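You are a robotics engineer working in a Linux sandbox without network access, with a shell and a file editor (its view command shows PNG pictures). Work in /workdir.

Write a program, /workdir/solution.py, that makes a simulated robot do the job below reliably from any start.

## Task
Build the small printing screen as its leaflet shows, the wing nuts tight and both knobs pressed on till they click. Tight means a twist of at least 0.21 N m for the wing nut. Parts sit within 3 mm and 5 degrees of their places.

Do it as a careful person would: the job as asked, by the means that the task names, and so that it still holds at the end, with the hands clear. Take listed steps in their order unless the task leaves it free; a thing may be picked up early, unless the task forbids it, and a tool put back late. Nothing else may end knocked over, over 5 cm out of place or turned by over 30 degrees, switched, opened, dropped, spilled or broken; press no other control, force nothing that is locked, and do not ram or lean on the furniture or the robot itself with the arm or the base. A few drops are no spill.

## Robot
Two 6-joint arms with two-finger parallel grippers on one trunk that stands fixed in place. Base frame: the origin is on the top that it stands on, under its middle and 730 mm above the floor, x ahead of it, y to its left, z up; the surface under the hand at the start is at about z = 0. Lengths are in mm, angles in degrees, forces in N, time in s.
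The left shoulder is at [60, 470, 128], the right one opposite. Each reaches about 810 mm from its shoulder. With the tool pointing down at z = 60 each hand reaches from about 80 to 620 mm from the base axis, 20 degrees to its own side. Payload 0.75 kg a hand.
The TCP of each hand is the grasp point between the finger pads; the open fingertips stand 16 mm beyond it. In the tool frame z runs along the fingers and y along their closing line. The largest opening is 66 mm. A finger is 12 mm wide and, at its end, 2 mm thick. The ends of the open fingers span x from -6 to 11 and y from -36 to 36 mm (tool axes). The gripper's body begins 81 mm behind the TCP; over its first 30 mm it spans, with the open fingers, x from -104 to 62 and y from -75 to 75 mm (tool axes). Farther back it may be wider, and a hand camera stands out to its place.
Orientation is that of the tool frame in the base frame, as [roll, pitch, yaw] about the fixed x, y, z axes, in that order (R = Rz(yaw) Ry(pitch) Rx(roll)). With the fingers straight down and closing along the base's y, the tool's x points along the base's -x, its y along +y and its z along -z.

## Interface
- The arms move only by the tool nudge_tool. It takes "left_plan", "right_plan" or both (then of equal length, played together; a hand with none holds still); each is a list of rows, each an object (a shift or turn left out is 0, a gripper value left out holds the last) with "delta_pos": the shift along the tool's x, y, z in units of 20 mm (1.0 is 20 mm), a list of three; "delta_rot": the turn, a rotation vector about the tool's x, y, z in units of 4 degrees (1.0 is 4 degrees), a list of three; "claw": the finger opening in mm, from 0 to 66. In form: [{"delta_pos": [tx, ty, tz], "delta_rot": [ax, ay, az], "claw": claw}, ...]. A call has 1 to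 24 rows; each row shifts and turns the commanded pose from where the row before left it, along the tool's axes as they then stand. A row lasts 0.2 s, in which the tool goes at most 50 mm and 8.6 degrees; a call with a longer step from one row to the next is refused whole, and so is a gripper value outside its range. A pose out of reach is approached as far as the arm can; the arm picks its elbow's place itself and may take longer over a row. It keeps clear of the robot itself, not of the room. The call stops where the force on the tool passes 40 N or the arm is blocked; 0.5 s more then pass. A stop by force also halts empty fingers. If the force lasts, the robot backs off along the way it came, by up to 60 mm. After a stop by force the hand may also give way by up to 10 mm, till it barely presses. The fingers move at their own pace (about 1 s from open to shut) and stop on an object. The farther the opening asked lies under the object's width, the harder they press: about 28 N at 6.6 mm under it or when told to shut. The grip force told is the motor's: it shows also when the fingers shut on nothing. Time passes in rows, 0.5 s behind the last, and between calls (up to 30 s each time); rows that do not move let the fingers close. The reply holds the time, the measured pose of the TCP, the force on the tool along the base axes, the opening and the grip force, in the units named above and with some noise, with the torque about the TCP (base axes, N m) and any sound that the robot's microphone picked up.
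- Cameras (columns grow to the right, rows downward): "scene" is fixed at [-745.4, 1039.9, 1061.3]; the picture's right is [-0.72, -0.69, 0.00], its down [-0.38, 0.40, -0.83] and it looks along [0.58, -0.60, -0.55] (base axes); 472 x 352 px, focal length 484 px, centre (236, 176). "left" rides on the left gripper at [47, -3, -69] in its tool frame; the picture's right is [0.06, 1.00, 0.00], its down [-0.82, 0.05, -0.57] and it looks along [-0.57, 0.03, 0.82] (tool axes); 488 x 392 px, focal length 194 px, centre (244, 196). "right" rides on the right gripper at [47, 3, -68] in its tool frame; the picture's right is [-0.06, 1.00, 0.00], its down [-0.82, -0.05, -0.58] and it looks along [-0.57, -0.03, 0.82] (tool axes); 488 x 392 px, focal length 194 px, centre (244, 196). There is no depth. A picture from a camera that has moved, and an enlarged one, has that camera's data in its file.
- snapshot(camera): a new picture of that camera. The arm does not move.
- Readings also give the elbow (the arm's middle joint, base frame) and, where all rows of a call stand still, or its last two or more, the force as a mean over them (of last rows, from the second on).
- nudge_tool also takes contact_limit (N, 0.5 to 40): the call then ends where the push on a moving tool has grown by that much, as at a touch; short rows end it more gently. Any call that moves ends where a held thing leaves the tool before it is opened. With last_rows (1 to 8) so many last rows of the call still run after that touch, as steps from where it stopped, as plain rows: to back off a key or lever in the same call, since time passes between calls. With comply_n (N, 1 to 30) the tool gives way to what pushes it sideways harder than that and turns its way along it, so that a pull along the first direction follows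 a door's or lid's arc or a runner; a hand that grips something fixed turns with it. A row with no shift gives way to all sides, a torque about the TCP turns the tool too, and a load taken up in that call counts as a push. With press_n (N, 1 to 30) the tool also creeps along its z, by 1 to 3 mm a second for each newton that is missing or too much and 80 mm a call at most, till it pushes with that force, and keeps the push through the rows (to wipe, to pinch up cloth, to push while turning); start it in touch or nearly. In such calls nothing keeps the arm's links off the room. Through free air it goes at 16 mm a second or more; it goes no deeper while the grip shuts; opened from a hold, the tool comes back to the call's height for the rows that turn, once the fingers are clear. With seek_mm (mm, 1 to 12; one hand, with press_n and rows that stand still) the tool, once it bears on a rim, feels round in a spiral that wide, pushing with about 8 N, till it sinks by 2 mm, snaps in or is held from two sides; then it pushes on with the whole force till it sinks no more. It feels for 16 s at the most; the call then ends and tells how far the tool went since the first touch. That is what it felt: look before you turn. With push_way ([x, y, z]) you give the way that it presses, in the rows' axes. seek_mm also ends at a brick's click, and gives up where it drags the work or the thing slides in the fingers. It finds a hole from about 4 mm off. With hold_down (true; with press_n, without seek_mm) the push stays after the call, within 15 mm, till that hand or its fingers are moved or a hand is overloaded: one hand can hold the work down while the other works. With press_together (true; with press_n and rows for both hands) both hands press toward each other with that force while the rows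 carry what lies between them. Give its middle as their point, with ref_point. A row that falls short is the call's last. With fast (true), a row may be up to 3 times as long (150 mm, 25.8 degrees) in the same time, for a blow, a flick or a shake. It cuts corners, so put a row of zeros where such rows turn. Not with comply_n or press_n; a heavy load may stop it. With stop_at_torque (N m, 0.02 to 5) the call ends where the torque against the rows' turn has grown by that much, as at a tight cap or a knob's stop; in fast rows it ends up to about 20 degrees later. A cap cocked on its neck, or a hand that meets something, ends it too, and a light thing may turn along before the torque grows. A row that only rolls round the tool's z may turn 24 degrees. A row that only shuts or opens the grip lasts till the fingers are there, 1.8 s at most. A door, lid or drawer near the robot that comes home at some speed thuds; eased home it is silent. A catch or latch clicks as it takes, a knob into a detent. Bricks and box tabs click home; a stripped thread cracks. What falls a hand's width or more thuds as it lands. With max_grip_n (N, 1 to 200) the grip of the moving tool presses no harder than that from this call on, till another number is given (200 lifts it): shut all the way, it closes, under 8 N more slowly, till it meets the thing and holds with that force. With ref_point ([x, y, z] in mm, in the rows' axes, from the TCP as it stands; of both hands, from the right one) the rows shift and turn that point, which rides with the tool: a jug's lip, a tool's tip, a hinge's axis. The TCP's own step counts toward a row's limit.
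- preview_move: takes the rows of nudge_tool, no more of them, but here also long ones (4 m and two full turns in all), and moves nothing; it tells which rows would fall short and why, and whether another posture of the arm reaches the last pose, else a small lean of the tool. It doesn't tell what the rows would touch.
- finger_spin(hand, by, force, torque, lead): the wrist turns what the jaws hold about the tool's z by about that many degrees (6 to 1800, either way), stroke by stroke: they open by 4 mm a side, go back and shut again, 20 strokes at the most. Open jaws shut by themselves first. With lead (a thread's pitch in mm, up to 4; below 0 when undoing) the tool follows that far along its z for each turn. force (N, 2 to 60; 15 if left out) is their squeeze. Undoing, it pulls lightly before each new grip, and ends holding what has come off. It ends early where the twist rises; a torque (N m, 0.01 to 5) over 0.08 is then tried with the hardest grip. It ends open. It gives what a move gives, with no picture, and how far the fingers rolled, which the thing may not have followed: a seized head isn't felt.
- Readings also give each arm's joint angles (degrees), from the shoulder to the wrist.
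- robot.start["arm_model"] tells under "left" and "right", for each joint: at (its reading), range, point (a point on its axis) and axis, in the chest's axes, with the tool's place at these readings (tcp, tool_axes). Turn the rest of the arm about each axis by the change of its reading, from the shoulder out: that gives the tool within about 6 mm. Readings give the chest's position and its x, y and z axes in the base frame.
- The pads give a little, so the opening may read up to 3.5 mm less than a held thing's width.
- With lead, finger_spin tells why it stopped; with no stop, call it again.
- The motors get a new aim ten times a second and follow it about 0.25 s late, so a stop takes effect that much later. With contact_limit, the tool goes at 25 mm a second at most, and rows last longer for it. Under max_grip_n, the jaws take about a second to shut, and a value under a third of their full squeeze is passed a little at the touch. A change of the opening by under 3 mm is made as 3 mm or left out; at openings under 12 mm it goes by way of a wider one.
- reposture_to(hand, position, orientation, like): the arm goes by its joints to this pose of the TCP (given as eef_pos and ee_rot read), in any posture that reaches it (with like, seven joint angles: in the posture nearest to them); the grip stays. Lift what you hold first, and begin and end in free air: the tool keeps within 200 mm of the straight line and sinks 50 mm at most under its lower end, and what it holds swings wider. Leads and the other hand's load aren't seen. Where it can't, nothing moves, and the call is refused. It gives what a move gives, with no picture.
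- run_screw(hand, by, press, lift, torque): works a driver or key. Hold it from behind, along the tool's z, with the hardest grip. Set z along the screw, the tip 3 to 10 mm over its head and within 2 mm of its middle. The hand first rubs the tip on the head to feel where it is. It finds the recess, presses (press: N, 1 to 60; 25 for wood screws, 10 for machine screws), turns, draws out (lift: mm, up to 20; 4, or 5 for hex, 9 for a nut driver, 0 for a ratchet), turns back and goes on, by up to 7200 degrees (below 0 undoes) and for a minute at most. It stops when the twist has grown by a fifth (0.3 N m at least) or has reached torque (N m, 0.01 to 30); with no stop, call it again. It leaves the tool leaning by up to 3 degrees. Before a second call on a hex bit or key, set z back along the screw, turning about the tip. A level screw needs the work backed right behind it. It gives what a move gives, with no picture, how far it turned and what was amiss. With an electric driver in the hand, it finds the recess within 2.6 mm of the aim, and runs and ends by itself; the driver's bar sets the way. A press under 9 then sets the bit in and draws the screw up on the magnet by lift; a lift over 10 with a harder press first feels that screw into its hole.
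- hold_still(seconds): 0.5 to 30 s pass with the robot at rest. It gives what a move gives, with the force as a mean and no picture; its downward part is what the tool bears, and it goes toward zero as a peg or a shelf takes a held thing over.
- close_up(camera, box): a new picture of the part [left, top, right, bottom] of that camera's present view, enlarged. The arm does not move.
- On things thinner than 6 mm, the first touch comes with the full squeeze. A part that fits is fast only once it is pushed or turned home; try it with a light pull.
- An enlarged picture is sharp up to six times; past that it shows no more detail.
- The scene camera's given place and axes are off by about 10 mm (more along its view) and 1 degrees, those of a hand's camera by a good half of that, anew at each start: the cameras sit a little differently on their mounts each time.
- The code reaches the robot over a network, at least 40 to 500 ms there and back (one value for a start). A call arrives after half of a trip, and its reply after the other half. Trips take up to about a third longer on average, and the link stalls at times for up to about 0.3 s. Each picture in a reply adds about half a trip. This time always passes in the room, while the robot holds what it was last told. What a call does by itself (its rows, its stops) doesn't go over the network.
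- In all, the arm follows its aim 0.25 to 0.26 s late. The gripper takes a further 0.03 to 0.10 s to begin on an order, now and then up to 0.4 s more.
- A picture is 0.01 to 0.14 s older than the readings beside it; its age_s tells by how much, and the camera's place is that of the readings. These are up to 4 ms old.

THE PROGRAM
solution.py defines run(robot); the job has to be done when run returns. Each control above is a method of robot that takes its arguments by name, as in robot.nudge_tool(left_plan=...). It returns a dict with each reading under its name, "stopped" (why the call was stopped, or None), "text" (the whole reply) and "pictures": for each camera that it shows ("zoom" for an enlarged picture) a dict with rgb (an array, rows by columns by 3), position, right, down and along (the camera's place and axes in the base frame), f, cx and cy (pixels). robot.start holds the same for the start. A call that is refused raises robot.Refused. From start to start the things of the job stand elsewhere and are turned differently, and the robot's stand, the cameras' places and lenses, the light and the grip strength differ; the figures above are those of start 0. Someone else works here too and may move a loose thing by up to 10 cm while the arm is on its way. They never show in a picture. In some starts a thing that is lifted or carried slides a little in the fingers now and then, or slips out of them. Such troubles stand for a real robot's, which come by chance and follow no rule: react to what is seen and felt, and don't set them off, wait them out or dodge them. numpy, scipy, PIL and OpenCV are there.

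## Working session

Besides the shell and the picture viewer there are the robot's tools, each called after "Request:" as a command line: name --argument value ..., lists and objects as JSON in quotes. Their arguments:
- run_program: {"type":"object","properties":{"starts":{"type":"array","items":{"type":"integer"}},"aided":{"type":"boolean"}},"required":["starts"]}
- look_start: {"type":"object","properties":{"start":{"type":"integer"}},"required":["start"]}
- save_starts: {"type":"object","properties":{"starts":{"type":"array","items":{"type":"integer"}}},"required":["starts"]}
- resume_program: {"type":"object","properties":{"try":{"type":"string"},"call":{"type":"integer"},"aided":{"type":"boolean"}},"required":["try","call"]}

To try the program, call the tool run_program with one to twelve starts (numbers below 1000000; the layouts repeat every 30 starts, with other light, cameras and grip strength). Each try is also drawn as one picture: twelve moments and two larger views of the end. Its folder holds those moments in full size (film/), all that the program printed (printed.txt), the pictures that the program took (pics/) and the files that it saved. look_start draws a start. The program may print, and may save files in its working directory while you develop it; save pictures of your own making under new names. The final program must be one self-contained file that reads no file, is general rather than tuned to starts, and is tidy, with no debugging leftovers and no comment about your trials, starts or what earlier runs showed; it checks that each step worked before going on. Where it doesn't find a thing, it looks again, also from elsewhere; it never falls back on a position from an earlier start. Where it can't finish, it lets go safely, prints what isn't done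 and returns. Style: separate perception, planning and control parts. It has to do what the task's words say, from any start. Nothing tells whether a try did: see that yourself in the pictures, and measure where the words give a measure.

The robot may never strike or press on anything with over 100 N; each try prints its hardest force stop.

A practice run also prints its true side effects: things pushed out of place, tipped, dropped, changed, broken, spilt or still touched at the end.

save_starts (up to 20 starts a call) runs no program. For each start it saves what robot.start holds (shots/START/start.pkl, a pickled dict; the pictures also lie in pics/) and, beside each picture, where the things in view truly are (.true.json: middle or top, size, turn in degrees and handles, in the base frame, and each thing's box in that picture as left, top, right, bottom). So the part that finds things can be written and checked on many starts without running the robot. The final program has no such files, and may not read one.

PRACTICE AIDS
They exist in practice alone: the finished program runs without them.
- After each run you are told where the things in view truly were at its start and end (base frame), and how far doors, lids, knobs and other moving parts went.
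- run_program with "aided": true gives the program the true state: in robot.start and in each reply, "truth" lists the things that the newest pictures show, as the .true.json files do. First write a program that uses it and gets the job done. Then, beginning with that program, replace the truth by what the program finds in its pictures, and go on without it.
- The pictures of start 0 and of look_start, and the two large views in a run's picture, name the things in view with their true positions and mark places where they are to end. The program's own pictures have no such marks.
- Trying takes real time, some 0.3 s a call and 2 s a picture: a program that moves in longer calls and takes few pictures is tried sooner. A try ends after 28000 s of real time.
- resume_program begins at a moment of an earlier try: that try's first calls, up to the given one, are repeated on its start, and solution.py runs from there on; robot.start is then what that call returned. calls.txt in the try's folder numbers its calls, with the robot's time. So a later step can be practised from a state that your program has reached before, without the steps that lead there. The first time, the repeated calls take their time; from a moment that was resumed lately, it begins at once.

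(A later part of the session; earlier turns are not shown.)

```bash
cd /workdir; cat src/h_arm.py src/j_job.py
```

```text
# ======================================================================================
# Control: one arm
# ======================================================================================


COMPLIANCE = np.array([0.126, 0.126, 0.115, 0.7, 0.43, 1.0])
RUN_UP = np.array([0.3, 0.6, 0.6, 0.6, 0.6, 0.6])


class Blocked(Exception):
    """A move could not be planned, or was stopped on its way."""


def read_pose(reply, side):
    R = Rotation.from_euler("xyz", reply[side + "_ee_rot"], degrees=True).as_matrix()
    return pose(R, reply[side + "_eef_pos"])


class Arm:
    """Moves a hand to true poses, making up for the joints' offsets and their friction."""

    def __init__(self, robot, side, room):
        self.robot, self.side, self.room = robot, side, room
        self.take(robot.start)
        self.calibration = Calibration(side, self.read, camera_pose(robot.start["pictures"][side]))
        self.command = self.read
        self.aim, self.lag, self.in_step = self.q, np.zeros(6), False
        self.sounds = ""
        first = robot.start["pictures"][side]
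        self.lens = (first["f"], np.array([first["cx"], first["cy"]]), np.array(first["rgb"].shape[1::-1], float))

    def take(self, reply):
        side = self.side
        self.reply = {key: value for key, value in reply.items() if key != "pictures"}
        self.read = read_pose(reply, side)
        self.gap, self.squeeze = reply[side + "_finger_gap"], reply[side + "_finger_force"]
        rough = np.array(reply[side + "_joint angles"])[[0, 1, 3, 4, 5, 6]] * JOINT_SIGN[side]
        weight = 1 / np.array([0.08, 0.08, 0.08, 0.04, 0.04, 0.04])
        J = jacobian(side, rough) * weight[:, None]
        miss = weight * pose_error(self.read, forward(side, rough))
        self.q = rough + np.linalg.solve(J.T @ J + np.eye(6) / 0.04 ** 2, J.T @ miss)

    @property
    def tool(self):
        return self.calibration.tool(self.q)

    def slack(self, q):
        """Middle and half width of the range of commands within which a joint stays at q."""
        load = gravity_load(self.side, q)
        middle = np.array([0, -0.2, 0, 0, 0, 0]) - load * COMPLIANCE + self.lag
        return middle, np.array([0.17, 0.23 + 0.081 * abs(load[1]), 0.47, 0.2, 0.28, 0.17])

    def joints(self, tool):
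        q = self.calibration.joints(tool)
        if not within_limits(q, -3):
            raise Blocked("a pose is out of reach")
        return q

    def rows_to(self, aims):
        """Rows for a list of joint commands, split where a step is too long for one row."""
        rows, command, last = [], self.command, self.aim
        for aim in aims:
            for parts in itertools.count(1):
                poses = [command] + [forward(self.side, q) for q in np.linspace(last, aim, parts + 1)[1:]]
                steps = [inverse(a) @ b for a, b in zip(poses, poses[1:])]
                turns = [vector_of(step[:3, :3]) for step in steps]
                if max(norm(step[:3, 3]) for step in steps) < 48 and max(map(norm, turns)) < 8.3:
                    break
                if parts > 60:
                    raise Blocked("the command is too far from the joints")
            rows += [({"delta_pos": (step[:3, 3] / 20).tolist(), "delta_rot": (turn / 4).tolist()}, end, q)
                     for step, turn, end, q in zip(steps, turns, poses[1:], np.linspace(last, aim, parts + 1)[1:])]
            command, last = poses[-1], aim
        return rows

    def play(self, rows, **options):
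        reply = self.robot.nudge_tool(**{self.side + "_plan": rows}, **options)
        self.take(reply)
        self.sounds += str(reply.get("heard", ""))
        stopped = reply["stopped"] or ("out of reach" in reply["text"] and "the hand fell short of a pose")
        if stopped:
            self.aim = self.q + self.slack(self.q)[0]
            self.command, self.in_step = forward(self.side, self.aim), False
        return stopped

    def send(self, aims, rest=0, claw=None, check=False, **options):
        """Plays joint commands; raises Blocked where the robot stops them."""
        rows = self.rows_to(aims)
        rows += [({}, *(rows[-1][1:] if rows else (self.command, self.aim)))] * rest
        if claw is not None:
            rows[0] = (dict(rows[0][0], claw=float(claw)), *rows[0][1:])
        for k in range(0, len(rows), 24):
            batch = rows[k:k + 24]
            plan = [row for row, _, _ in batch]
            if check and "would fall short" in self.robot.preview_move(**{self.side + "_plan": plan})["text"]:
                raise Blocked("a move would fall short")
            stopped = self.play(plan, **options)
            if stopped:
                raise Blocked(stopped)
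            self.command, self.aim = batch[-1][1:]

    def follow(self, path, rest=0, claw=None):
        """Goes through joint readings; each command leads its joint by the friction."""
        aims, last, lead = [], self.q, np.zeros(6)
        for q in path:
            middle, half = self.slack(q)
            lead = np.where(np.abs(q - last) > 0.02, np.sign(q - last), lead)
            last = np.where(np.abs(q - last) > 0.02, q, last)
            aims.append(q + middle + 0.85 * lead * half)
        self.send(aims, rest, claw, check=norm(path[-1] - self.q) > 8)

    def sync(self):
        """Makes the robot's command known, in free air: where it is, or after a stop a little higher."""
        swung = [forward(self.side, self.q - (0, a, -b, 0, 0, 0)) for a, b in ((2, 0), (6, 4), (12, 8))]
        for goal in [self.command] if self.in_step else [shift(z=15) @ self.read] + swung:
            turn = Rotation.from_matrix(goal[:3, :3]).as_euler("xyz", degrees=True)
            if within_limits(solve_joints(self.side, goal), -3):
                try:
                    self.take(self.robot.reposture_to(hand=self.side, position=goal[:3, 3].tolist(), orientation=turn.tolist(),
                                                      like=list(self.reply[self.side + "_joint angles"])))
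                except self.robot.Refused:
                    continue
                self.command, self.aim, self.lag, self.in_step = goal, solve_joints(self.side, goal), np.zeros(6), True
                return

    def line(self, goal, step=10.0, rest=0, claw=None):
        """A straight move that slows down toward its end."""
        start = self.tool
        miss = pose_error(goal, start)
        count = int(np.ceil(max(norm(miss[:3]) / step, norm(miss[3:]) / 5, 1)))
        self.follow([self.joints(blend(start, goal, t)) for t in eased(count)], rest, claw)

    def swing(self, goal, step=40.0, rest=0, claw=None, load=TIP):
        """A move round the shoulder, for long ways at a safe height."""
        path = self.room.route(self.side, self.q, self.joints(goal), load, step)
        if path is None:
            raise Blocked("no clear way to a pose")
        self.follow(path, rest, claw)

    def above(self, tool, rise):
        """The pose this much higher: straight above, or swung up by the shoulder where that is out of reach."""
        straight = shift(z=rise) @ tool
        if within_limits(self.calibration.joints(straight), 1):
            return straight
        return self.swung_up(tool, rise)

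    def swung_up(self, tool, rise):
        q = self.joints(tool)
        q[1] += rise / jacobian(self.side, q)[2, 1]
        return self.calibration.tool(q)

    def settle(self, goal, across, points=((0, 0, 0),), tries=14):
        """Runs up to a pose from above, learning the joints' lag, till these points of the tool are in line."""
        q, held_up = self.joints(goal), 0
        sinking = np.linalg.solve(jacobian(self.side, q), (0, 0, -6, 0, 0, 0))
        way, run_up = np.where(sinking < -0.15, -1, 1), np.clip(np.abs(sinking), RUN_UP, 1.3)
        for attempt in range(tries + 1):
            low = goal[2, 3] - self.tool[2, 3]
            miss = apply(goal, points) - apply(self.swung_up(self.tool, low), points)
            worst = max(np.linalg.norm(miss * (1, 1, 0.5), axis=1).max() / across, abs(low) / 2.5)
            if worst < 1 + attempt / 12 or attempt == tries:
                break
            held_up = (held_up + 1) * (attempt > 0 and low < -3.5)
            if held_up > 1:
                raise Blocked("the hand rests on something")
            middle, half = self.slack(q)
            self.send([q + middle + way * (half - (2 * half + run_up) * t) for t in (1, 1, 0.5, 0)], rest=1)
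            self.lag = np.clip(self.lag + (q - self.q) * max(0.8 / (attempt + 1) ** 0.8, 0.25), -0.9, 0.9)
        note('settled', attempt, worst, self.lag)

    def come_down(self, goal, across, clear=0.0, beyond=0.0):
        """Lowers the tool to a goal or a little beyond; from the height `clear` on it keeps to a straight line."""
        if clear > 7:
            self.settle(self.above(goal, clear), 1.8, tries=3)
            self.line(self.swung_up(goal, 4))
        self.settle(self.swung_up(goal, 4), across, tries=6)
        self.dip(self.tool[2, 3] - goal[2, 3] + beyond)

    def dip(self, depth, force=0.0):
        """Lowers the tool by the shoulder alone, which keeps it on its line, and presses with this force."""
        goal = self.q.copy()
        goal[1] += depth / -jacobian(self.side, self.q)[2, 1]
        middle, half = self.slack(goal)
        self.send([goal + middle + (0, half[1], 0, 0, 0, 0) + self.give(goal, force)], rest=1)

    def give(self, q, force):
        """How far the commands must lead the joints for the tool to press down with this force."""
        return -COMPLIANCE * np.degrees(jacobian(self.side, q)[2]) * force / 1000

    def roll(self, angle, step=23.0, **options):
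        """Turns the tool about its own axis; tells whether it was stopped on the way."""
        count = int(np.ceil(abs(angle) / step))
        stopped = self.play([{"delta_rot": [0, 0, angle / count / 4]}] * count, **options)
        if not stopped:
            self.aim = self.aim + (0, 0, 0, 0, 0, angle)
            self.command = self.command @ pose(rot_z(angle))
        return stopped

    def relax(self):
        """Takes the push off all joints."""
        self.send([self.q + self.slack(self.q)[0]])

        self.play([{"claw": float(opening)}, {}])
        return self.gap

    @property
    def torque(self):
        """The torque (N m) about the upright axis that resists a clockwise turn."""
        return self.reply[self.side + "_moment"][2]

    def picture_of(self, data, blockers=()):
        q = self.calibration.joints_of_picture(data)
        tool = self.calibration.tool(q)
        picture = Picture(data, tool @ self.calibration.mount(), finger_blockers(tool, self.gap) + list(blockers))
        picture.q, picture.tool = q, tool
        return picture

    def look(self):
        return self.picture_of(self.robot.snapshot(camera=self.side)["pictures"][self.side])

    def enlarged(self, points, camera):
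        """The data of a close-up that holds these points, as seen from this camera pose."""
        focus, centre, size = self.lens
        Y = apply(inverse(camera), points)
        uv = np.clip(focus * Y[:, :2] / np.maximum(Y[:, 2:], 1) + centre, 0, size)
        half = size / 2 * np.clip(((uv.max(0) - uv.min(0) + 6) / size).max(), 1 / 6, 1)
        middle = np.clip((uv.max(0) + uv.min(0)) / 2, half, size - half)
        box = np.r_[middle - half, middle + half].tolist()
        return self.robot.close_up(camera=self.side, box=box)["pictures"]["zoom"]

    def look_closely(self, points):
        return self.picture_of(self.enlarged(points, self.tool @ self.calibration.mount()))
# ======================================================================================
# The job
# ======================================================================================

SURVEY_VIEWS = ((8, 290, 0, -14), (8, 390, 0, 0), (8, 480, 0, 12), (33, 480, 0, 12), (60, 480, 0, 12), (66, 390, 0, 0),
                (37, 390, 0, 0), (37, 290, 0, -14), (66, 290, 0, -14), (55, 330, 140, 0), (25, 330, 150, 0))
MOST_STEPS, MOST_SETBACKS = 60, 8


class Job:
    def __init__(self, robot):
        self.robot, self.room, self.scene = robot, Room(), Scene()
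        self.hands = {side: Hand(Arm(robot, side, self.room), self.scene) for side in SHOULDER}
        self.planner = Planner(self.scene, self.room)
        self.surveys, self.trying = 0, None

    def hand(self, side):
        """The hand that is to work next, with the other one out of its way."""
        self.hands[other(side)].park()
        self.hands[side].parked = False
        return self.hands[side]

    # ---- getting to know the robot and the table ----

    def stencil_in_first_pictures(self):
        """Roughly where the panel lies, from the picture that shows most of its stencil."""
        patches = []
        for data in self.robot.start["pictures"].values():
            picture = Picture(data, camera_pose(data))
            mask = stencil_mask(picture)
            if mask.sum() > 100:
                middle, length, width, _ = footprint(picture, mask, PANEL_TOP)
                patches += [(length * width, middle)] * bool(length < 260)
        return np.r_[max(patches, key=lambda patch: patch[0])[1], 0]

    def learn_camera_mount(self, arm):
        for opening in (36, 28, 44):
            arm.set_grip(opening)
            around_fingers = np.array([(x, y, z) for x, z in ((26, 16), (-22, 5)) for y in (-42, 42)])
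            quality = arm.calibration.fit_mount(arm.enlarged(around_fingers, arm.calibration.given_mount), arm.gap)
            note('mount', quality)
            if quality > 0.75:
                break
        arm.set_grip(66)

    def look_from(self, hand, view):
        """A picture from a tool pose, or None where the arm doesn't get there."""
        try:
            if not hand.arm.in_step:
                hand.arm.sync()
            hand.arm.swing(view, rest=1)
        except Blocked as trouble:
            note('view blocked', trouble)
            return None
        return hand.arm.look()

    def calibrate_arms(self):
        """Learns both arms' errors by looking at the panel from many postures."""
        centre, sightings = self.stencil_in_first_pictures(), []
        calibrations = [hand.arm.calibration for hand in self.hands.values()]
        for hand in self.hands.values():
            hand.park()
        for side in SHOULDER:
            self.learn_camera_mount(self.hand(side).arm)
            for view in panel_views(self.room, side, centre):
                picture = self.look_from(self.hands[side], view)
                fit = picture and find_panel(picture, self.scene.panel)
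                if fit:
                    sightings.append(Sighting(self.hands[side].arm.calibration, picture.q, picture.camera, fit))
                    self.scene.panel, misses = calibrate(calibrations, sightings)
            note('calibrated', len(sightings), misses)
            self.room.joint_offsets[side] = self.hands[side].arm.calibration.errors[:6]

    def survey(self):
        """Looks over the whole table with both hands, from somewhat other places each time."""
        pictures, vary = [], (0, 1, -1)[self.surveys % 3]
        self.surveys += 1
        for side in SHOULDER:
            hand = self.hand(side)
            hand.rise(115)
            hand.arm.set_grip(66)
            views = [from_shoulder(side, azimuth + 4 * vary, radius, 220, (turn - 25 * vary) * JOINT_SIGN[side][0], lean)
                     for azimuth, radius, turn, lean in SURVEY_VIEWS]
            taken = [picture for picture in (self.look_from(hand, view) for view in views) if picture]
            tint = table_tint(taken)
            for picture in taken:
                picture.table_tint = tint
            pictures += taken
        survey_table(self.scene, self.room, pictures)
        note('survey', self.scene.panel[:2, 3], yaw_of(self.scene.panel), 'wall', self.room.wall, *[f'{p.kind.name}{p.middle.round()}' for p in self.scene.loose()])

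    # ---- single steps ----

    def inspect(self, part):
        p = np.r_[part.middle[:2], self.scene.floor_under(part.middle, [part]) + 5]
        views = {side: viewing_pose(self.room, side, p, p[2] + 75) for side in SHOULDER}
        side = min(views, key=lambda side: views[side][0] + 8 * self.hands[side].parked)
        self.scene.parts.remove(part)
        if views[side][0] < np.inf and self.hand(side).inspect(part, views[side][1]):
            if all(norm(part.middle - known.middle) > 8 for known in self.scene.loose() if known.seen_closely):
                self.scene.parts.append(part)

    def carry_out(self, transfer):
        hand, part, kind = self.hand(transfer.side), transfer.part, transfer.part.kind
        note('transfer', transfer.side, kind.name, part.middle, 'tilt', tilt_of(part.pose), '->', transfer.seat, transfer.goal[:3, 3], tilt_of(transfer.goal), 'cost', transfer.cost, 'leans', tilt_of(transfer.grip.tool_for(part.pose)), tilt_of(transfer.grip.tool_for(transfer.goal)))
        seat = inverse(self.scene.panel) @ transfer.goal
        self.trying = transfer.grip.tool_for(part.pose)
        hand.take(part, transfer.grip)
        if transfer.seat is not None:
            hand.mount(transfer.seat, seat)
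        else:
            hand.put(transfer.goal)
            part.pose = shift(*(part.middle - apply(transfer.goal, kind.middle))[:2]) @ transfer.at_rest
            part.seen_closely = kind in BARS
        self.trying = None

    def clear_away(self, part, reserved):
        if not part.seen_closely:
            return self.inspect(part)
        transfer = self.planner.clearing(part, reserved)
        if transfer is None:
            raise Missed(f"a {part.kind.name} in the way can't be moved")
        self.carry_out(transfer)

    def shift_panel(self):
        """Takes a step toward having the panel where both arms can work on it; tells whether there is a way."""
        plan = self.planner.panel_shift()
        if plan:
            pull, hit, swept = plan
            note('shift', pull.side, self.scene.panel[:2, 3], yaw_of(self.scene.panel), '->', pull.goal[:2, 3], yaw_of(pull.goal), len(hit))
            if hit:
                self.clear_away(hit[0], swept)
            else:
                self.hand(pull.side).pull_panel(pull.part, pull.grip, pull.goal)
        return bool(plan)

    def tighten(self, nut):
        """One hand holds the frame down while the other one screws the nut on."""
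        scene, place = self.scene, nut.pose[:3, 3]
        side = self.planner.turning_arm(scene.panel, nut.seat) or min(SHOULDER, key=lambda side: radius_of(side, place))
        hand, helper = self.hand(side), self.hands[other(side)]
        hand.travel(hand.over_nut(nut, 90, NUT_GRIP_HEIGHT + 25, -65), 44)
        steady = self.planner.steadying_pose(helper.side, scene.panel, place, scene.blocks())
        if steady is not None:
            helper.press_on(steady)
            helper.arm.dip(1, STEADYING_FORCE)
        hand.screw_down(nut)
        note('helper', hand.arm.reply[helper.side + '_contact_force'])
        hand.rise()
        if steady is not None:
            helper.park()
        if not hand.sits_right(nut):
            nut.fast = False
            raise Missed("a wing nut is not down on its washer")

    def press_home(self, knob):
        side, tool = self.planner.pressing_pose(knob)
        self.hand(side).press_knob(knob, tool)

    def advance(self, kind):
        """Does the next thing toward having all parts of this kind on the panel and fast."""
        scene, planner = self.scene, self.planner
        if kind in SMALL_PARTS and not planner.workable(scene.panel, SMALL_PARTS) and self.shift_panel():
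            return
        for part in scene.mounted(kind):
            if not part.fast:
                return self.tighten(part) if kind is NUT else self.press_home(part)
        for seat in scene.open_seats(kind):
            for part in planner.in_the_way(kind, seat):
                return self.clear_away(part, cells_under(scene.panel, 130, 100))
        unknown = [part for part in scene.loose() if not part.seen_closely]
        for part in unknown:
            if part.kind is kind:
                return self.inspect(part)
        transfer = planner.next_transfer(kind)
        if transfer:
            return self.carry_out(transfer)
        if unknown and kind in SMALL_PARTS and not scene.loose(kind):
            return self.inspect(unknown[0])
        if not (scene.loose(kind) and not planner.workable(scene.panel, [kind]) and self.shift_panel()):
            raise Missed(f"no {kind.name} is in sight and within reach")

    def come_free(self):
        """Puts back what a hand holds, and gets both hands clear."""
        for hand in sorted(self.hands.values(), key=lambda hand: hand.part is None):
            if hand.part:
                try:
                    hand.check_hold()
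                    hand.put(hand.origin)
                except (Missed, Blocked):
                    hand.part = None
            if not hand.parked:
                hand.arm.set_grip(np.clip(hand.arm.gap + 12, 20, 66))
                hand.rise(115)
        for hand in self.hands.values():
            hand.park()

    def do_stage(self, kind):
        """Mounts all parts of a kind, starting afresh after each setback; tells whether it got done."""
        setbacks, upset = 0, False
        for _ in range(MOST_STEPS):
            if not self.scene.unfinished_seats(kind) or setbacks > MOST_SETBACKS:
                break
            try:
                if upset:
                    self.come_free()
                    self.survey()
                    upset = False
                checkpoint(self, kind.name.replace(' ', ''))
                self.advance(kind)
            except (Missed, Blocked) as trouble:
                note('SETBACK', trouble)
                print(f"Trying again: {trouble}.")
                self.planner.failed_poses += [] if self.trying is None else [self.trying]
                setbacks, upset, self.trying = setbacks + 1, True, None
        return not self.scene.unfinished_seats(kind)

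    def build(self):
        for kind in LEAFLET_ORDER:
            if not self.do_stage(kind):
                break
        self.come_free()
        for kind in LEAFLET_ORDER:
            missing = len(self.scene.unfinished_seats(kind))
            if missing:
                print(f"Not done: {missing} of the {kind.name}s.")


def run(robot):
    job = Job(robot)
    job.calibrate_arms()
    job.survey()
    job.build()
```

```bash
cd /workdir; cat src/i_skills.py
```

```text
# ======================================================================================
# Control: looking at, taking, carrying and placing parts
# ======================================================================================

NUT_GRIP_HEIGHT = 18.5
TWIST_WANTED = 0.38
STEADYING_FORCE = 10.0
PIN_SEARCH = ((0, 0), (0, 0), (0.9, 0), (-0.9, 0), (0, 0.8), (0, -0.8), (1.7, 0), (-1.7, 0))


class Missed(Exception):
    """A step did not turn out as planned; the parts must be looked for again."""


def around(T, kind, margin=9.0):
    """Points round a part, to frame a close-up."""
    return apply(T, kind.middle + (kind.corners - kind.middle) * (1 + 2 * margin / kind.size))


def pin_places(kind):
    """Where the pins go through a part."""
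    return np.array([(x * (kind.size[0] / 2 - 14), 0, 0) for x in ((1, -1) if kind in BARS else (0,))], float)


def level_x(tool):
    """The level direction from the fingers toward the camera's side."""
    return unit(tool[:3, 0] * (1, 1, 0))


class Hand:
    """The skills of one arm."""

    def __init__(self, arm, scene):
        self.arm, self.scene, self.side, self.room = arm, scene, arm.side, arm.room
        self.part, self.held, self.width, self.origin = None, None, 0.0, None
        self.parked = False

    # ---- moving ----

    def load(self):
        tips = fingertips(round(self.arm.gap))
        return tips if self.part is None else np.vstack([tips, apply(self.held, self.part.kind.corners)])

    def raised(self, tool, height=CARRY_HEIGHT):
        """The pose over this one at which fingers and load are at least this high."""
        return self.arm.above(tool, max(0, height - apply(tool, self.load())[:, 2].min()))

    def rise(self, height=CARRY_HEIGHT):
        arm = self.arm
        if not arm.in_step:
            arm.sync()
        if self.raised(arm.tool, height)[2, 3] > arm.tool[2, 3] + 4:
            arm.line(self.raised(arm.tool, height))

    def travel(self, goal, claw=None):
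        """Goes up, over everything, and down to the goal."""
        arm, self.parked = self.arm, False
        miss = pose_error(goal, arm.tool)
        if norm(miss[:2]) > 15 or norm(miss[3:]) > 8 or not arm.in_step:
            self.rise()
            arm.swing(self.raised(goal), 30.0, claw=claw, load=self.load())
            arm.sync()
        if norm(pose_error(goal, arm.tool)) > 2.5 or claw is not None and abs(arm.gap - claw) > 2:
            arm.line(goal, claw=claw)

    def park(self):
        if not self.parked:
            self.rise(115)
            self.arm.swing(from_shoulder(self.side, 14, 320, 230), load=self.load())
            self.parked = True

    # ---- looking ----

    def check_pose(self, part, least=0.5):
        """Fits a part's pose anew from where the hand is; tells whether it was there."""
        kind = part.kind
        picture = self.arm.look() if kind in BARS else self.arm.look_closely(around(part.pose, kind))
        search = (7, 5, 3, 2, 1.2) if kind in BARS else (6, 4, 2.5, 1.5, 0.8, 0.4)
        starts = [part.pose @ shift(x=x) for x in ((0, -7, 7, -18, 18) if kind in BARS else (0,))]
        fit = best_fit([picture], kind.model, starts, (1, 1, 6, 6, 6, 2), search, self.scene.blockers([part]))
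        keep('check', picture, (kind.model, fit.pose))
        note('check', kind.name, fit.quality, fit.count, pose_error(fit.pose, part.pose))
        if fit.quality > least:
            part.pose, part.seen_closely = fit.pose, True
        return fit.quality > least

    def inspect(self, part, view):
        """Finds out what a roughly known small part is and how it lies; tells whether one was there."""
        p, others = part.middle, self.scene.blockers([part])
        self.travel(view, 66)
        picture = self.arm.look_closely(p + WASHER.corners * (2.8, 2.8, 8) - (0, 0, 10))
        floors = dict.fromkeys((self.scene.floor_under(p, [part]), 0.0, RAIL_TOP))
        found = next(filter(None, (small_part_at(picture, p, floor, part.kind, others) for floor in floors)), None)
        keep('inspect', picture, *([(found.kind.model, found.pose)] if found else []))
        note('inspect', self.side, part.kind.name, p, *([found.kind.name, found.middle - p, tilt_of(found.pose)] if found else []))
        if found:
            part.kind, part.pose, part.seen_closely = found.kind, found.pose, True
        return bool(found)

    def measure_hold(self, pictures):
        """Fits where the part sits between the fingers."""
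        fit = fit_in_fingers([picture.relative_to(picture.tool) for picture in pictures], self.part.kind, self.held)
        keep('hold', pictures[-1].relative_to(pictures[-1].tool), (self.part.kind.model, fit.pose))
        note('hold', fit.quality, fit.count, pose_error(fit.pose, self.held))
        if fit.quality > 0.35:
            self.held = fit.pose
        return fit.quality > 0.35

    def look_at_hold(self):
        arm, kind = self.arm, self.part.kind
        self.check_hold()
        return self.measure_hold([arm.look() if kind in BARS else arm.look_closely(around(arm.tool @ self.held, kind, 7))])

    def things_before_panel(self, modelled):
        held = [(self.part.kind.model, self.arm.tool @ self.held, 0.7)] if self.part else []
        return held + self.scene.blockers([self.part] + modelled)

    def measure_panel(self, pictures):
        """Fits the panel's pose as this arm sees it from here."""
        scene = self.scene
        model, modelled = scene.assembly()
        blockers, start = self.things_before_panel(modelled), levelled(scene.panel, 0)
        search = (6, 4, 3, 2, 1.2, 0.7, 0.4)
        fit = fit_model(pictures, model, start, (0.5, 0.5, 3, 5, 5, 2), search, None, blockers)
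        if fit.quality < 0.6:
            starts = [shift(x, y) @ start for x, y in rectangle(7, 7)] + [start @ pose(rot_z(turn)) for turn in (-4, 4)]
            again = best_fit(pictures, model, starts, (0.5, 0.5, 4, 8, 8, 2), search, blockers)
            fit = again if again.quality > fit.quality + 0.05 else fit
        keep('panel', pictures[0], (model, fit.pose))
        note('panel', fit.quality, fit.count, pose_error(fit.pose, start))
        if fit.quality < 0.45:
            raise Missed("the panel is not where it was")
        scene.move_panel(fit.pose)

    # ---- taking and letting go ----

    def grasp(self, part, grip):
        """Shuts the fingers on a part, after a last look at it from just above."""
        arm, kind, before = self.arm, part.kind, part.pose
        self.travel(arm.above(grip.tool_for(before), 45), grip.opening)
        if not self.check_pose(part):
            raise Missed(f"a {kind.name} is not where it was")
        tool = shift(*(part.middle - apply(before, kind.middle))) @ grip.tool_for(before)
        if kind in BARS or kind is NUT:
            tool = turned_about(part.middle, rot_z(pose_error(part.pose, before)[5])) @ tool
        clear = part.blocks()[0][3] + 4 - apply(tool, fingertips(grip.opening))[:, 2].min()
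        arm.come_down(tool, 1.8 if kind in BARS else 1.2, clear, 1.5 * grip.touch)
        if grip.touch:
            arm.relax()
        note('at grip', pose_error(tool, arm.tool))
        arm.set_grip(0)
        note('gripped', arm.gap, arm.squeeze, pose_error(tool, arm.tool))
        if not -7 < arm.gap - grip.width < 2.5:
            raise Missed(f"the fingers did not close on a {kind.name}")
        self.part, self.width, self.origin = part, arm.gap, part.pose
        self.held = squared(kind, inverse(arm.tool) @ part.pose)

    def take(self, part, grip):
        self.grasp(part, grip)
        self.rise()
        self.width = self.arm.gap if abs(self.arm.gap - self.width) < 5 else self.width
        self.check_hold()

    def check_hold(self):
        if abs(self.arm.gap - self.width) > 3.5:
            self.part = None
            raise Missed("a part slipped out of the fingers")

    def release(self):
        self.part.pose = self.arm.tool @ self.held
        self.part = None
        self.arm.set_grip(min(self.width + 13, 66))

    def put(self, goal):
        """Sets the held part down so that it has this pose when it is let go."""
        arm, kind, planned = self.arm, self.part.kind, goal @ inverse(self.held)
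        floor = self.scene.floor_under(apply(goal, kind.middle), [self.part])
        self.travel(arm.above(planned, 30))
        self.look_at_hold()
        for share in (1, 0.66, 0.33, 0):
            tool = blend(planned, goal @ inverse(self.held), share)
            lowest = min(kind.model.lowest(tool @ self.held), apply(tool, fingertips(round(arm.gap)))[:, 2].min())
            tool = shift(z=floor - lowest) @ tool
            if self.room.reachable(self.side, tool, 1):
                break
        arm.come_down(tool, 3.0, beyond=1.5)
        note('put', share, pose_error(tool, arm.tool), 'tilt', tilt_of(arm.tool @ self.held))
        arm.relax()
        self.release()
        self.rise()

    def pull_panel(self, bar, grip, goal):
        """Slides the panel to a goal by one of its bars."""
        arm, scene = self.arm, self.scene
        self.grasp(bar, grip)
        self.part, start = None, levelled(scene.panel, 0)
        handle = inverse(start) @ shift(z=2) @ arm.tool
        miss = pose_error(goal, start)
        count = int(max(norm(miss[:2]) / 8, abs(miss[5]) / 2)) + 1
        arm.follow([arm.joints(blend(start, goal, t) @ handle) for t in np.r_[0, eased(count)]], rest=1)
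        arm.dip(2)
        scene.move_panel(levelled(arm.tool @ inverse(handle), 0))
        arm.set_grip(grip.opening)
        self.rise(100)
        self.measure_panel([arm.look()])

    # ---- mounting ----

    def aim(self, seat):
        """Looks at the held part and its pins together; `seat` is its goal in the panel's frame.

        Returns that goal as this arm sees it.
        """
        kind, arm = self.part.kind, self.arm
        goal = self.scene.panel @ seat
        seated = goal @ inverse(self.held)
        view = shift(*-(17 if kind is KNOB else 14) * level_x(seated)) @ shift(z=kind.drop + 12) @ seated
        if kind in BARS or not self.room.reachable(self.side, view, 1):
            view = arm.above(seated, kind.drop + 22)
        self.travel(view)
        self.check_hold()
        now = arm.tool @ self.held
        if kind in BARS:
            end = pin_places(kind)[int(self.held[0, 0] > 0)]
            points = [apply(T @ shift(*end), WASHER.corners * (1.5, 1.5, 10)) for T in (now, goal)]
        else:
            points = [around(now, kind, 5), apply(goal, WASHER.corners * (1.2, 1.2, 5))]
        pictures = [arm.look(), arm.look_closely(np.vstack(points))]
        if not self.measure_hold(pictures):
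            raise Missed(f"the {kind.name} in the fingers can't be made out")
        self.measure_panel(pictures)
        goal = self.scene.panel @ seat
        hiding = self.things_before_panel([]) + [(part.kind.model, part.pose, -0.5) for part in self.scene.mounted()]
        hiding = [thing for thing in hiding if kind is not KNOB or thing[0] is not SHORT_BAR.model]
        fit = fit_model(pictures, kind.pins, goal, (0.05, 0.05, 0.1, 0.8, 0.8, 0.4), (1.5, 1, 0.6, 0.4), None, hiding)
        keep('pins', pictures[1], (kind.pins, fit.pose))
        note('pins', fit.quality, fit.count, pose_error(fit.pose, goal))
        return fit.pose if fit.quality > 0.5 else goal

    def heights_over(self, goal):
        """How far the held part is above its goal, at each pin."""
        places = pin_places(self.part.kind)
        return (apply(self.arm.tool @ self.held, places) - apply(goal, places))[:, 2]

    def set_on_pins(self, goal):
        """Lines the held part up just above the pins and dips it onto them."""
        arm, kind = self.arm, self.part.kind
        entry = shift(z=kind.drop) @ goal @ inverse(self.held)
        pins = apply(self.held, pin_places(kind))
        arm.line(arm.swung_up(entry, 9))
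        arm.settle(arm.swung_up(entry, 6 if kind in (NUT, KNOB) else 5), 0.7 if kind in BARS else 0.45, pins)
        arm.dip(self.heights_over(goal).mean() - kind.drop + (1 if kind is NUT else 5))
        note('dipped', pose_error(arm.tool @ self.held, goal), 'ahead', level_x(arm.tool) @ (arm.tool @ self.held - goal)[:3, 3])

    def is_on_pins(self, goal):
        kind = self.part.kind
        self.look_at_hold()
        note('on pins', self.heights_over(goal) - kind.drop, tilt_of(self.arm.tool @ self.held))
        return self.heights_over(goal).max() < kind.drop - 1.8 and tilt_of(self.arm.tool @ self.held) < 10

    def slide_to(self, goal, height):
        """Moves the held part along its pins to this height over a goal."""
        self.arm.line(shift(z=height) @ goal @ inverse(self.held), 6)
        note('slid', height, pose_error(self.arm.tool @ self.held, goal))

    def ends_over(self, goal):
        """How high the ends of a bar between the open fingers are over its goal."""
        kind = self.part.kind
        ends = pin_places(kind)
        hanging = [(0, 0), (9, 9), (9, 0), (0, 9)] + [(18, 18), (18, 0), (0, 18)] * (kind is LONG_BAR)
        starts = [goal @ pose(rot_y(np.degrees(b - a) / (2 * ends[0, 0])), (0, 0, (a + b) / 2)) for a, b in hanging]
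        picture = self.arm.look()
        fit = best_fit([picture], kind.model, starts, (1.5, 1.5, 2, 3, 3, 3), (3, 2, 1.2, 0.7, 0.4))
        keep('ends', picture, (kind.model, fit.pose))
        note('ends', fit.quality, (apply(fit.pose, ends) - apply(goal, ends))[:, 2])
        return (apply(fit.pose, ends) - apply(goal, ends))[:, 2]

    def seat_bar(self, goal):
        """Lets a bar slide down its studs, shifted outward and along so that the laps' shoulders clear each other."""
        arm = self.arm
        outward = unit((goal[:3, 3] - self.scene.panel[:3, 3]) * (1, 1, 0))
        if self.part.kind is LONG_BAR:
            self.slide_to(goal, 14)
        height = self.heights_over(goal).mean()
        height, along = 4 if self.part.kind is LONG_BAR and height < 16.5 else height, 0
        for attempt in range(5):
            self.slide_to(shift(*3.0 * outward) @ goal @ shift(x=along), height)
            arm.set_grip(self.width + 12)
            ends = self.ends_over(goal)
            if ends.max() < 3.5:
                return True
            along = 3.0 * (np.sign(ends[1] - ends[0]) if abs(ends[1] - ends[0]) > 4 else (-1) ** attempt)
            self.slide_to(goal, height)
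            arm.set_grip(0)
        return False

    def click_in(self, went_too_far):
        """Pushes harder and harder till a click is heard; tells whether one was."""
        arm = self.arm
        for force in range(4, 33, 4):
            if "snap" in arm.sounds or went_too_far() or arm.reply[self.side + "_contact_force"][2] > 32:
                break
            arm.dip(1.5, force)
        note('pushed', force, arm.sounds, arm.reply[self.side + "_contact_force"])
        arm.relax()
        return "snap" in arm.sounds

    def bring_home(self, goal):
        """Takes the held part from its pins' tips as far down as it goes in the grip; tells whether it went."""
        arm, part = self.arm, self.part
        if part.kind is NUT:
            arm.send([arm.q + arm.slack(arm.q)[0] + (0, arm.slack(arm.q)[1][1] / 2, 0, 0, 0, 0)])
            if arm.roll(min(120 - arm.q[5], 240), 15):
                raise Missed("a wing nut did not go on its thread")
            return True
        if not self.is_on_pins(goal):
            return False
        if part.kind in BARS:
            return self.seat_bar(goal)
        if part.kind is KNOB:
            arm.sounds = ""
            self.slide_to(goal, 2)
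            part.fast = self.click_in(lambda: self.heights_over(goal)[0] < -4)
        return True

    def mount(self, index, seat):
        """Puts the held part on the seat with this index; `seat` is its goal in the panel's frame."""
        part, scene, arm = self.part, self.scene, self.arm
        for ahead, aside in PIN_SEARCH:
            goal, x = self.aim(seat), level_x(arm.tool)
            goal = shift(*ahead * (1.7 if part.kind in BARS else 1) * x + aside * np.cross(UP, x)) @ goal
            note('offset', ahead, aside)
            self.set_on_pins(goal)
            if self.bring_home(goal):
                break
            arm.line(arm.above(arm.tool, part.kind.drop + 8 - self.heights_over(goal).min()))
        else:
            raise Missed(f"a {part.kind.name} did not go on")
        arm.relax()
        self.release()
        part.seat = index
        part.pose = levelled(part.pose) if part.kind is NUT else scene.seat_pose(part.kind, index)
        self.rise()
        if not self.sits_right(part):
            part.seat, part.fast = None, False
            raise Missed(f"a {part.kind.name} does not sit right")
        part.fast |= part.kind in (*BARS, WASHER)

    def sits_right(self, part):
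        """Looks whether a part is on its seat; a wing nut may still be high on its thread."""
        kind, scene = part.kind, self.scene
        self.measure_panel([self.arm.look()])
        seen, seat = self.check_pose(part, 0.35), scene.seat_pose(kind, part.seat)
        miss = apply(inverse(seat) @ part.pose, pin_places(kind))
        across = np.linalg.norm(np.abs(miss[:, :2]) - np.abs(pin_places(kind)[:, :2]), axis=1).max()
        note('sits', seen, across, miss[:, 2], tilt_of(part.pose))
        part.pose = levelled(part.pose) if kind is NUT else seat
        return seen and across < 2.5 and miss[:, 2].max() < (8.5 if kind is NUT and not part.fast else 3)

    # ---- making fast ----

    def press_on(self, tool):
        """Brings the shut fingertips down on something whose place is tied to the panel."""
        arm, on_panel = self.arm, inverse(self.scene.panel) @ tool
        self.travel(arm.above(tool, 50), 44)
        self.measure_panel([arm.look()])
        tool = self.scene.panel @ on_panel
        arm.set_grip(0)
        arm.come_down(tool, 1.8, 12, 1)
        note('press on', pose_error(tool, arm.tool))

    def press_knob(self, knob, tool):
        """Presses a knob home from above."""
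        self.arm.sounds = ""
        self.press_on(tool)
        clicked = self.click_in(lambda: self.arm.tool[2, 3] < tool[2, 3] - 6)
        self.rise(90)
        self.arm.set_grip(44)
        knob.fast = True
        if not (self.sits_right(knob) or clicked):
            knob.seat, knob.fast = None, False
            raise Missed("a knob did not click home")

    def over_nut(self, nut, across, height, wrist):
        """The upright tool over a nut, turned by `across` to its wings, with the wrist as near this angle as may be."""
        tools = [tool_pose(nut.pose[:3, 3] + (0, 0, height), yaw_of(nut.pose) + across + flip) for flip in (0, 180)]
        return min(tools, key=lambda tool: abs(solve_joints(self.side, tool)[5] - wrist))

    def find_nut(self, nut, tool):
        """Turns the open hand to a pose's heading and measures the nut from there."""
        arm = self.arm
        turn = solve_joints(self.side, tool)[5] - solve_joints(self.side, arm.tool)[5]
        if abs(turn) > 3 and arm.roll(turn):
            raise Blocked("the hand can't turn back")
        picture, others = arm.look_closely(around(nut.pose, NUT, 11)), self.scene.blockers([nut])
        spread, search = (1, 1, 12, 4, 4, 2), (4, 2.5, 1.5, 0.8, 0.4)
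        fit = fit_model([picture], NUT.model, nut.pose, spread, search, None, others)
        if fit.quality < 0.7:
            places = [(0, 0)] + list(rectangle(3, 3))
            starts = [shift(*place) @ nut.pose @ pose(rot_z(yaw)) for place in places for yaw in range(0, 180, 20)]
            fit = max(fit, best_fit([picture], NUT.model, starts, spread, search, others), key=lambda fit: fit.quality)
        keep('nut', picture, (NUT.model, fit.pose))
        note('nut', fit.quality, fit.count, pose_error(fit.pose, nut.pose))
        if fit.quality < 0.45:
            raise Missed("a wing nut is not on its stud")
        nut.pose = levelled(fit.pose)

    def close_in(self, tool, across):
        """Brings the open fingers round a nut, unless they are there already."""
        arm = self.arm
        miss = pose_error(tool, arm.tool)
        if abs(miss[5]) > 4 and arm.roll(-miss[5]):
            raise Blocked("the hand can't turn to a wing nut")
        if norm(miss[:2]) > across or abs(miss[2]) > 1.5 or norm(miss[3:5]) > 2:
            arm.come_down(tool, 0.7 * across, min(-miss[2], 22))

    def turn_with(self, nut, action):
        """Does something with the fingers shut on a nut, and keeps track of how far that has turned."""
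        arm = self.arm
        arm.set_grip(0)
        before = arm.q[5]
        result = action()
        angle = arm.q[5] - before
        nut.pose = shift(z=-angle / 360) @ nut.pose @ pose(rot_z(-angle))
        note('turned', angle, arm.gap, arm.torque, arm.reply[self.side + "_contact_force"])
        if arm.in_step:
            arm.relax()
        arm.set_grip(44)
        if not arm.in_step:
            arm.sync()
        return result

    def spin_nut(self, nut):
        """Half a turn by the wings' tips; tells whether the nut met resistance."""
        arm = self.arm
        self.find_nut(nut, self.over_nut(nut, 90, NUT_GRIP_HEIGHT, -65))
        tool = self.over_nut(nut, 90, NUT_GRIP_HEIGHT, arm.q[5])
        self.close_in(tool, 1.4)
        note('spin', pose_error(tool, arm.tool), 'height', nut.pose[2, 3] - self.scene.seat_pose(NUT, nut.seat)[2, 3])
        return bool(self.turn_with(nut, lambda: arm.roll(min(180, 155 - arm.q[5]), 10, stop_at_torque=0.12)))

    def twist_nut(self, nut):
        """Up to a sixth of a turn by the boss, till the twist is well over the least; returns the twist read."""
        arm = self.arm
        self.find_nut(nut, self.over_nut(nut, -15, NUT_GRIP_HEIGHT, -40))
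        tool = self.over_nut(nut, -15, NUT_GRIP_HEIGHT, arm.q[5]) @ shift(x=-3.2)
        self.close_in(tool, 1.0)

        def twist_harder():
            unloaded, turned_by, twists = arm.torque, 0, [0.0]
            while turned_by < 66 and min(twists[-2:]) < TWIST_WANTED and twists[-1] < TWIST_WANTED + 0.08:
                step = 6 if twists[-1] < 0.2 else 3 if twists[-1] < TWIST_WANTED else 1
                turned_by += step
                if arm.roll(step):
                    break
                twists.append(arm.torque)
            note('twist', arm.gap, unloaded, twists)
            return max(twists)
        return self.turn_with(nut, twist_harder)

    def screw_down(self, nut):
        """Runs a started nut down and tightens it."""
        resisting = False
        for _ in range(26):
            if not resisting:
                resisting = self.spin_nut(nut)
                continue
            twist_read = self.twist_nut(nut)
            if twist_read >= TWIST_WANTED:
                nut.fast = True
                return
            resisting = twist_read > 0.16
        raise Missed("a wing nut does not get tight")
```

```bash
cd /workdir; cat dev/wrap.py dev/build.py dev/t_resume.py dev/n.sh; cat dev/rp.py; ls runs/044_start0 | head -40
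```

```text
import pickle as _pk, traceback as _tb, io as _io, base64 as _b64, zlib as _zl
class _Proxy:
    def __init__(s,r): s._r=r; s.start=r.start; s.Refused=r.Refused; s.log=[]; s.f=open('replies.txt','w'); s.n=globals().get('CALL0',0); s.truth={}; s.clock=0
    def __getattr__(s,name):
        fn=getattr(s._r,name)
        def call(**kw):
            try: r=fn(**kw)
            except s._r.Refused as e:
                s.n+=1; s.f.write(f"{s.n} {name} REFUSED {e}\n"); raise
            s.n+=1; s.log.append((name,kw,{k:v for k,v in r.items() if k!='pictures'})); s.clock=r.get('clock') or getattr(s,'clock',0)
            if name not in('snapshot','close_up','preview_move'):
                keep=[l for l in r['text'].split('\n') if not any(l.startswith(p) for p in ('left_','right_','chest','clock'))]
                side='left' if 'left_plan' in kw or kw.get('hand')=='left' else 'right'
                s.f.write(f"{s.n} {name[:5]} {side[0]} t={r.get('clock')} n={len(kw.get(side+'_plan',[]))} { {k:v for k,v in kw.items() if 'plan' not in k and k not in ('like','hand')} or ''} p={r.get(side+'_eef_pos')} F={r.get(side+'_contact_force')} M={r.get(side+'_moment')} gap={r.get(side+'_finger_gap')} {r.get(side+'_finger_force')} {[l[:300] for l in keep if 'allow a turn' not in l and not l.startswith('truth')] or ''}\n"); s.f.flush()
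            return r
        return call
class _P(_pk.Pickler):
    def persistent_id(s,o):
        if isinstance(o,_Proxy): return 'robot'
        if isinstance(o,Kind): return 'kind:'+o.name
        if isinstance(o,type) and globals().get(o.__name__) is o and o.__module__==Kind.__module__: return 'class:'+o.__name__
class _U(_pk.Unpickler):
    def persistent_load(s,k):
        if k=='robot': return globals().get('PROXY')
        if k.startswith('kind:'): return [x for x in LEAFLET_ORDER if x.name==k[5:]][0]
        return globals()[k[6:]]
def _plain(o):
    if isinstance(o,_Proxy): return ('@robot',)
    if isinstance(o,Kind): return ('@kind',o.name)
    if id(o) in _memo: return ('@ref',id(o))
    if type(o).__name__ in globals() and hasattr(o,'__dict__') and not isinstance(o,np.ndarray):
        _memo.add(id(o)); return ('@obj',type(o).__name__,id(o),{k:_plain(v) for k,v in o.__dict__.items()})
    if isinstance(o,dict): return {k:_plain(v) for k,v in o.items() if k not in('truth','text','arm_model')}
    if isinstance(o,list): return [_plain(v) for v in o]
    if isinstance(o,tuple) and any(hasattr(v,'__dict__') and not isinstance(v,np.ndarray) for v in o): raise TypeError(o)
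    if isinstance(o,np.ndarray) and o.size>50000 and o.dtype==np.float32: return np.round(o).astype(np.int16)
    return o
def _build(o):
    if isinstance(o,tuple) and o and isinstance(o[0],str):
        if o[0]=='@robot': return globals().get('PROXY')
        if o[0]=='@kind': return [x for x in LEAFLET_ORDER if x.name==o[1]][0]
        if o[0]=='@ref': return _objs[o[1]]
        if o[0]=='@obj':
            x=object.__new__(globals()[o[1]]); _objs[o[2]]=x; x.__dict__.update({k:_build(v) for k,v in o[3].items()}); return x
    if isinstance(o,dict): return {k:_build(v) for k,v in o.items()}
    if isinstance(o,list): return [_build(v) for v in o]
    return o
_objs={}
def checkpoint(job,name=''):
    globals()['_memo']=set()
    open(f'ck_{PROXY.n:04d}_{name}.bin','wb').write(_zl.compress(_pk.dumps(_plain(job))))
def restored(data=None):
    return _build(_pk.loads(_zl.decompress(data or _b64.b64decode(STATE))))
def note(*a):
    np.set_printoptions(precision=1,suppress=True,linewidth=200)
    PROXY.f.write('# '+' '.join(str(round(float(x),2)) if isinstance(x,(float,np.floating)) else str(x) for x in a)+'\n'); PROXY.f.flush()
def keep(name,picture,*items):
    img=(255*(picture.rgb[...,::-1]/255.)**.8).astype(np.uint8)
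    for j,(m,T) in enumerate(items):
        X,al,w=edge_samples(picture,m,T,(),150)
        for p in picture.project(apply(T,X)): cv2.circle(img,tuple(int(round((v-.5)*16)) for v in p),12,[(0,0,255),(255,0,255),(0,255,255),(255,80,0)][j%4],-1,cv2.LINE_AA,4)
    cv2.putText(img,f'{PROXY.n} {name}',(3,14),0,.5,(0,255,255)); cv2.imwrite(f'k_{PROXY.n:04d}_{name}.jpg',img)
    _pk.dump((picture.camera,picture.tool if hasattr(picture,'tool') else None,[T for m,T in items]),open(f'k_{PROXY.n:04d}_{name}.pkl','wb'))
_run=globals().get('run')
def run(robot):
    P=_Proxy(robot); globals()['PROXY']=P
    try: _run(P)
    except Exception: print(_tb.format_exc()[-700:]); P.f.write(_tb.format_exc())
    finally: _pk.dump(P.log,open('calls.pkl','wb'))
import sys,glob,base64,os,re
parts=sorted(glob.glob('/workdir/src/*.py'))
extra=[a for a in sys.argv[1:] if a.endswith('.py')]
txt='\n\n'.join(open(p).read().rstrip('\n')+'\n' for p in parts)
open('/workdir/dev/sol.py','w').write(txt+'\n\ndef note(*a): pass\ndef keep(*a): pass\ndef checkpoint(*a): pass\n')
for a in sys.argv[1:]:
    if a.endswith('.bin'):
        n=int(os.path.basename(a).split('_')[1]); print('resume',a.split('/')[-2],'call',n)
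        txt+=f"\nCALL0={n}\nSTATE={base64.b64encode(open(a,'rb').read())!r}\n"
for e in extra: txt+='\n\n'+open(e).read()
if 'final' in sys.argv:
    txt=''.join(l for l in txt.splitlines(True) if not re.match(r'\s*(note|keep|checkpoint)\(',l))
if 'lib' not in sys.argv: open('/workdir/solution.py','w').write(txt)
def run(robot):
    job=restored(); job.build()
#!/bin/bash
# notes of a run with the number of the last call
awk '/^[0-9]/{n=$1} /^#/{$1=""; print n $0} /^(Trace|  File|[A-Za-z]*Error)/{print}' /workdir/runs/$1*/replies.txt | sed 's/  */ /g; s/\[ /[/g; s/ \]/]/g; s/\.\([] ]\)/\1/g' | awk -v a=${2:-0} -v b=${3:-99999} '$1+0>=a && $1+0<=b || $1+0==0' | cut -c1-${4:-260}
from dv import *
import sol, functools, os
exec(open('/workdir/dev/wrap.py').read().split('def checkpoint')[0]+'''
def restored(data): return _build(_pk.loads(_zl.decompress(data)))''',sol.__dict__)
def folder(run): return sorted(glob.glob(f'/workdir/runs/{run}*'))[0]
@functools.lru_cache(None)
def calls(run):
    L=pickle.load(open(folder(run)+'/calls.pkl','rb')); out={}; n=None
    refused=[int(l.split()[0]) for l in open(folder(run)+'/replies.txt') if 'REFUSED' in l[:40]]
    first=[l.split() for l in open(folder(run)+'/replies.txt') if l[0].isdigit()][0]
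    n=int(first[0])-1-[k for k,c in enumerate(L) if c[0] not in('snapshot','close_up','preview_move')][0]
    for c in L:
        n+=1
        while n in refused: n+=1
        out[n]=c
    return out
def job_at(run,n):
    cks=sorted(glob.glob(folder(run)+'/ck_*.bin')); ok=[c for c in cks if int(c.split('ck_')[1][:4])<=n]
    return sol.restored(open((ok or cks[:1])[-1],'rb').read())
def pic(run,n,job=None):
    job=job or job_at(run,n); C=calls(run); name,kw,_=C[n]; side=kw['camera']; arm=job.hands[side].arm
    k=max(m for m in C if m<n and side+'_finger_gap' in C[m][2]); arm.take(C[k][2])
    fs=sorted((f for f in glob.glob(folder(run)+'/pics/*.png') if not os.path.basename(f).startswith('000_')),key=lambda f:int(os.path.basename(f).split('_')[0]))
    ns=[m for m in C if C[m][0] in('snapshot','close_up')]; f=fs[ns.index(n)-len(ns)]
    return arm.picture_of(load(f))
def kept(run,n,name): return pickle.load(open(folder(run)+f'/k_{n:04d}_{name}.pkl','rb'))
def kept_list(run,name): return sorted(int(f.split('/k_')[1][:4]) for f in glob.glob(folder(run)+f'/k_*_{name}.pkl'))
calls.pkl
calls.txt
ck_0146_longbar.bin
ck_0182_longbar.bin
ck_0215_shortbar.bin
ck_0389_shortbar.bin
ck_0545_shortbar.bin
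ck_0636_shortbar.bin
ck_0743_shortbar.bin
ck_0823_shortbar.bin
ck_0933_shortbar.bin
ck_1044_shortbar.bin
ck_1154_shortbar.bin
film
film.png
k_0155_check.jpg
k_0155_check.pkl
k_0167_hold.jpg
k_0167_hold.pkl
k_0167_panel.jpg
k_0167_panel.pkl
k_0167_pins.jpg
k_0167_pins.pkl
k_0172_hold.jpg
k_0172_hold.pkl
k_0176_ends.jpg
k_0176_ends.pkl
k_0181_panel.jpg
k_0181_panel.pkl
k_0182_check.jpg
k_0182_check.pkl
k_0187_check.jpg
k_0187_check.pkl
k_0199_hold.jpg
k_0199_hold.pkl
k_0199_panel.jpg
k_0199_panel.pkl
k_0199_pins.jpg
k_0199_pins.pkl
k_0206_hold.jpg
```

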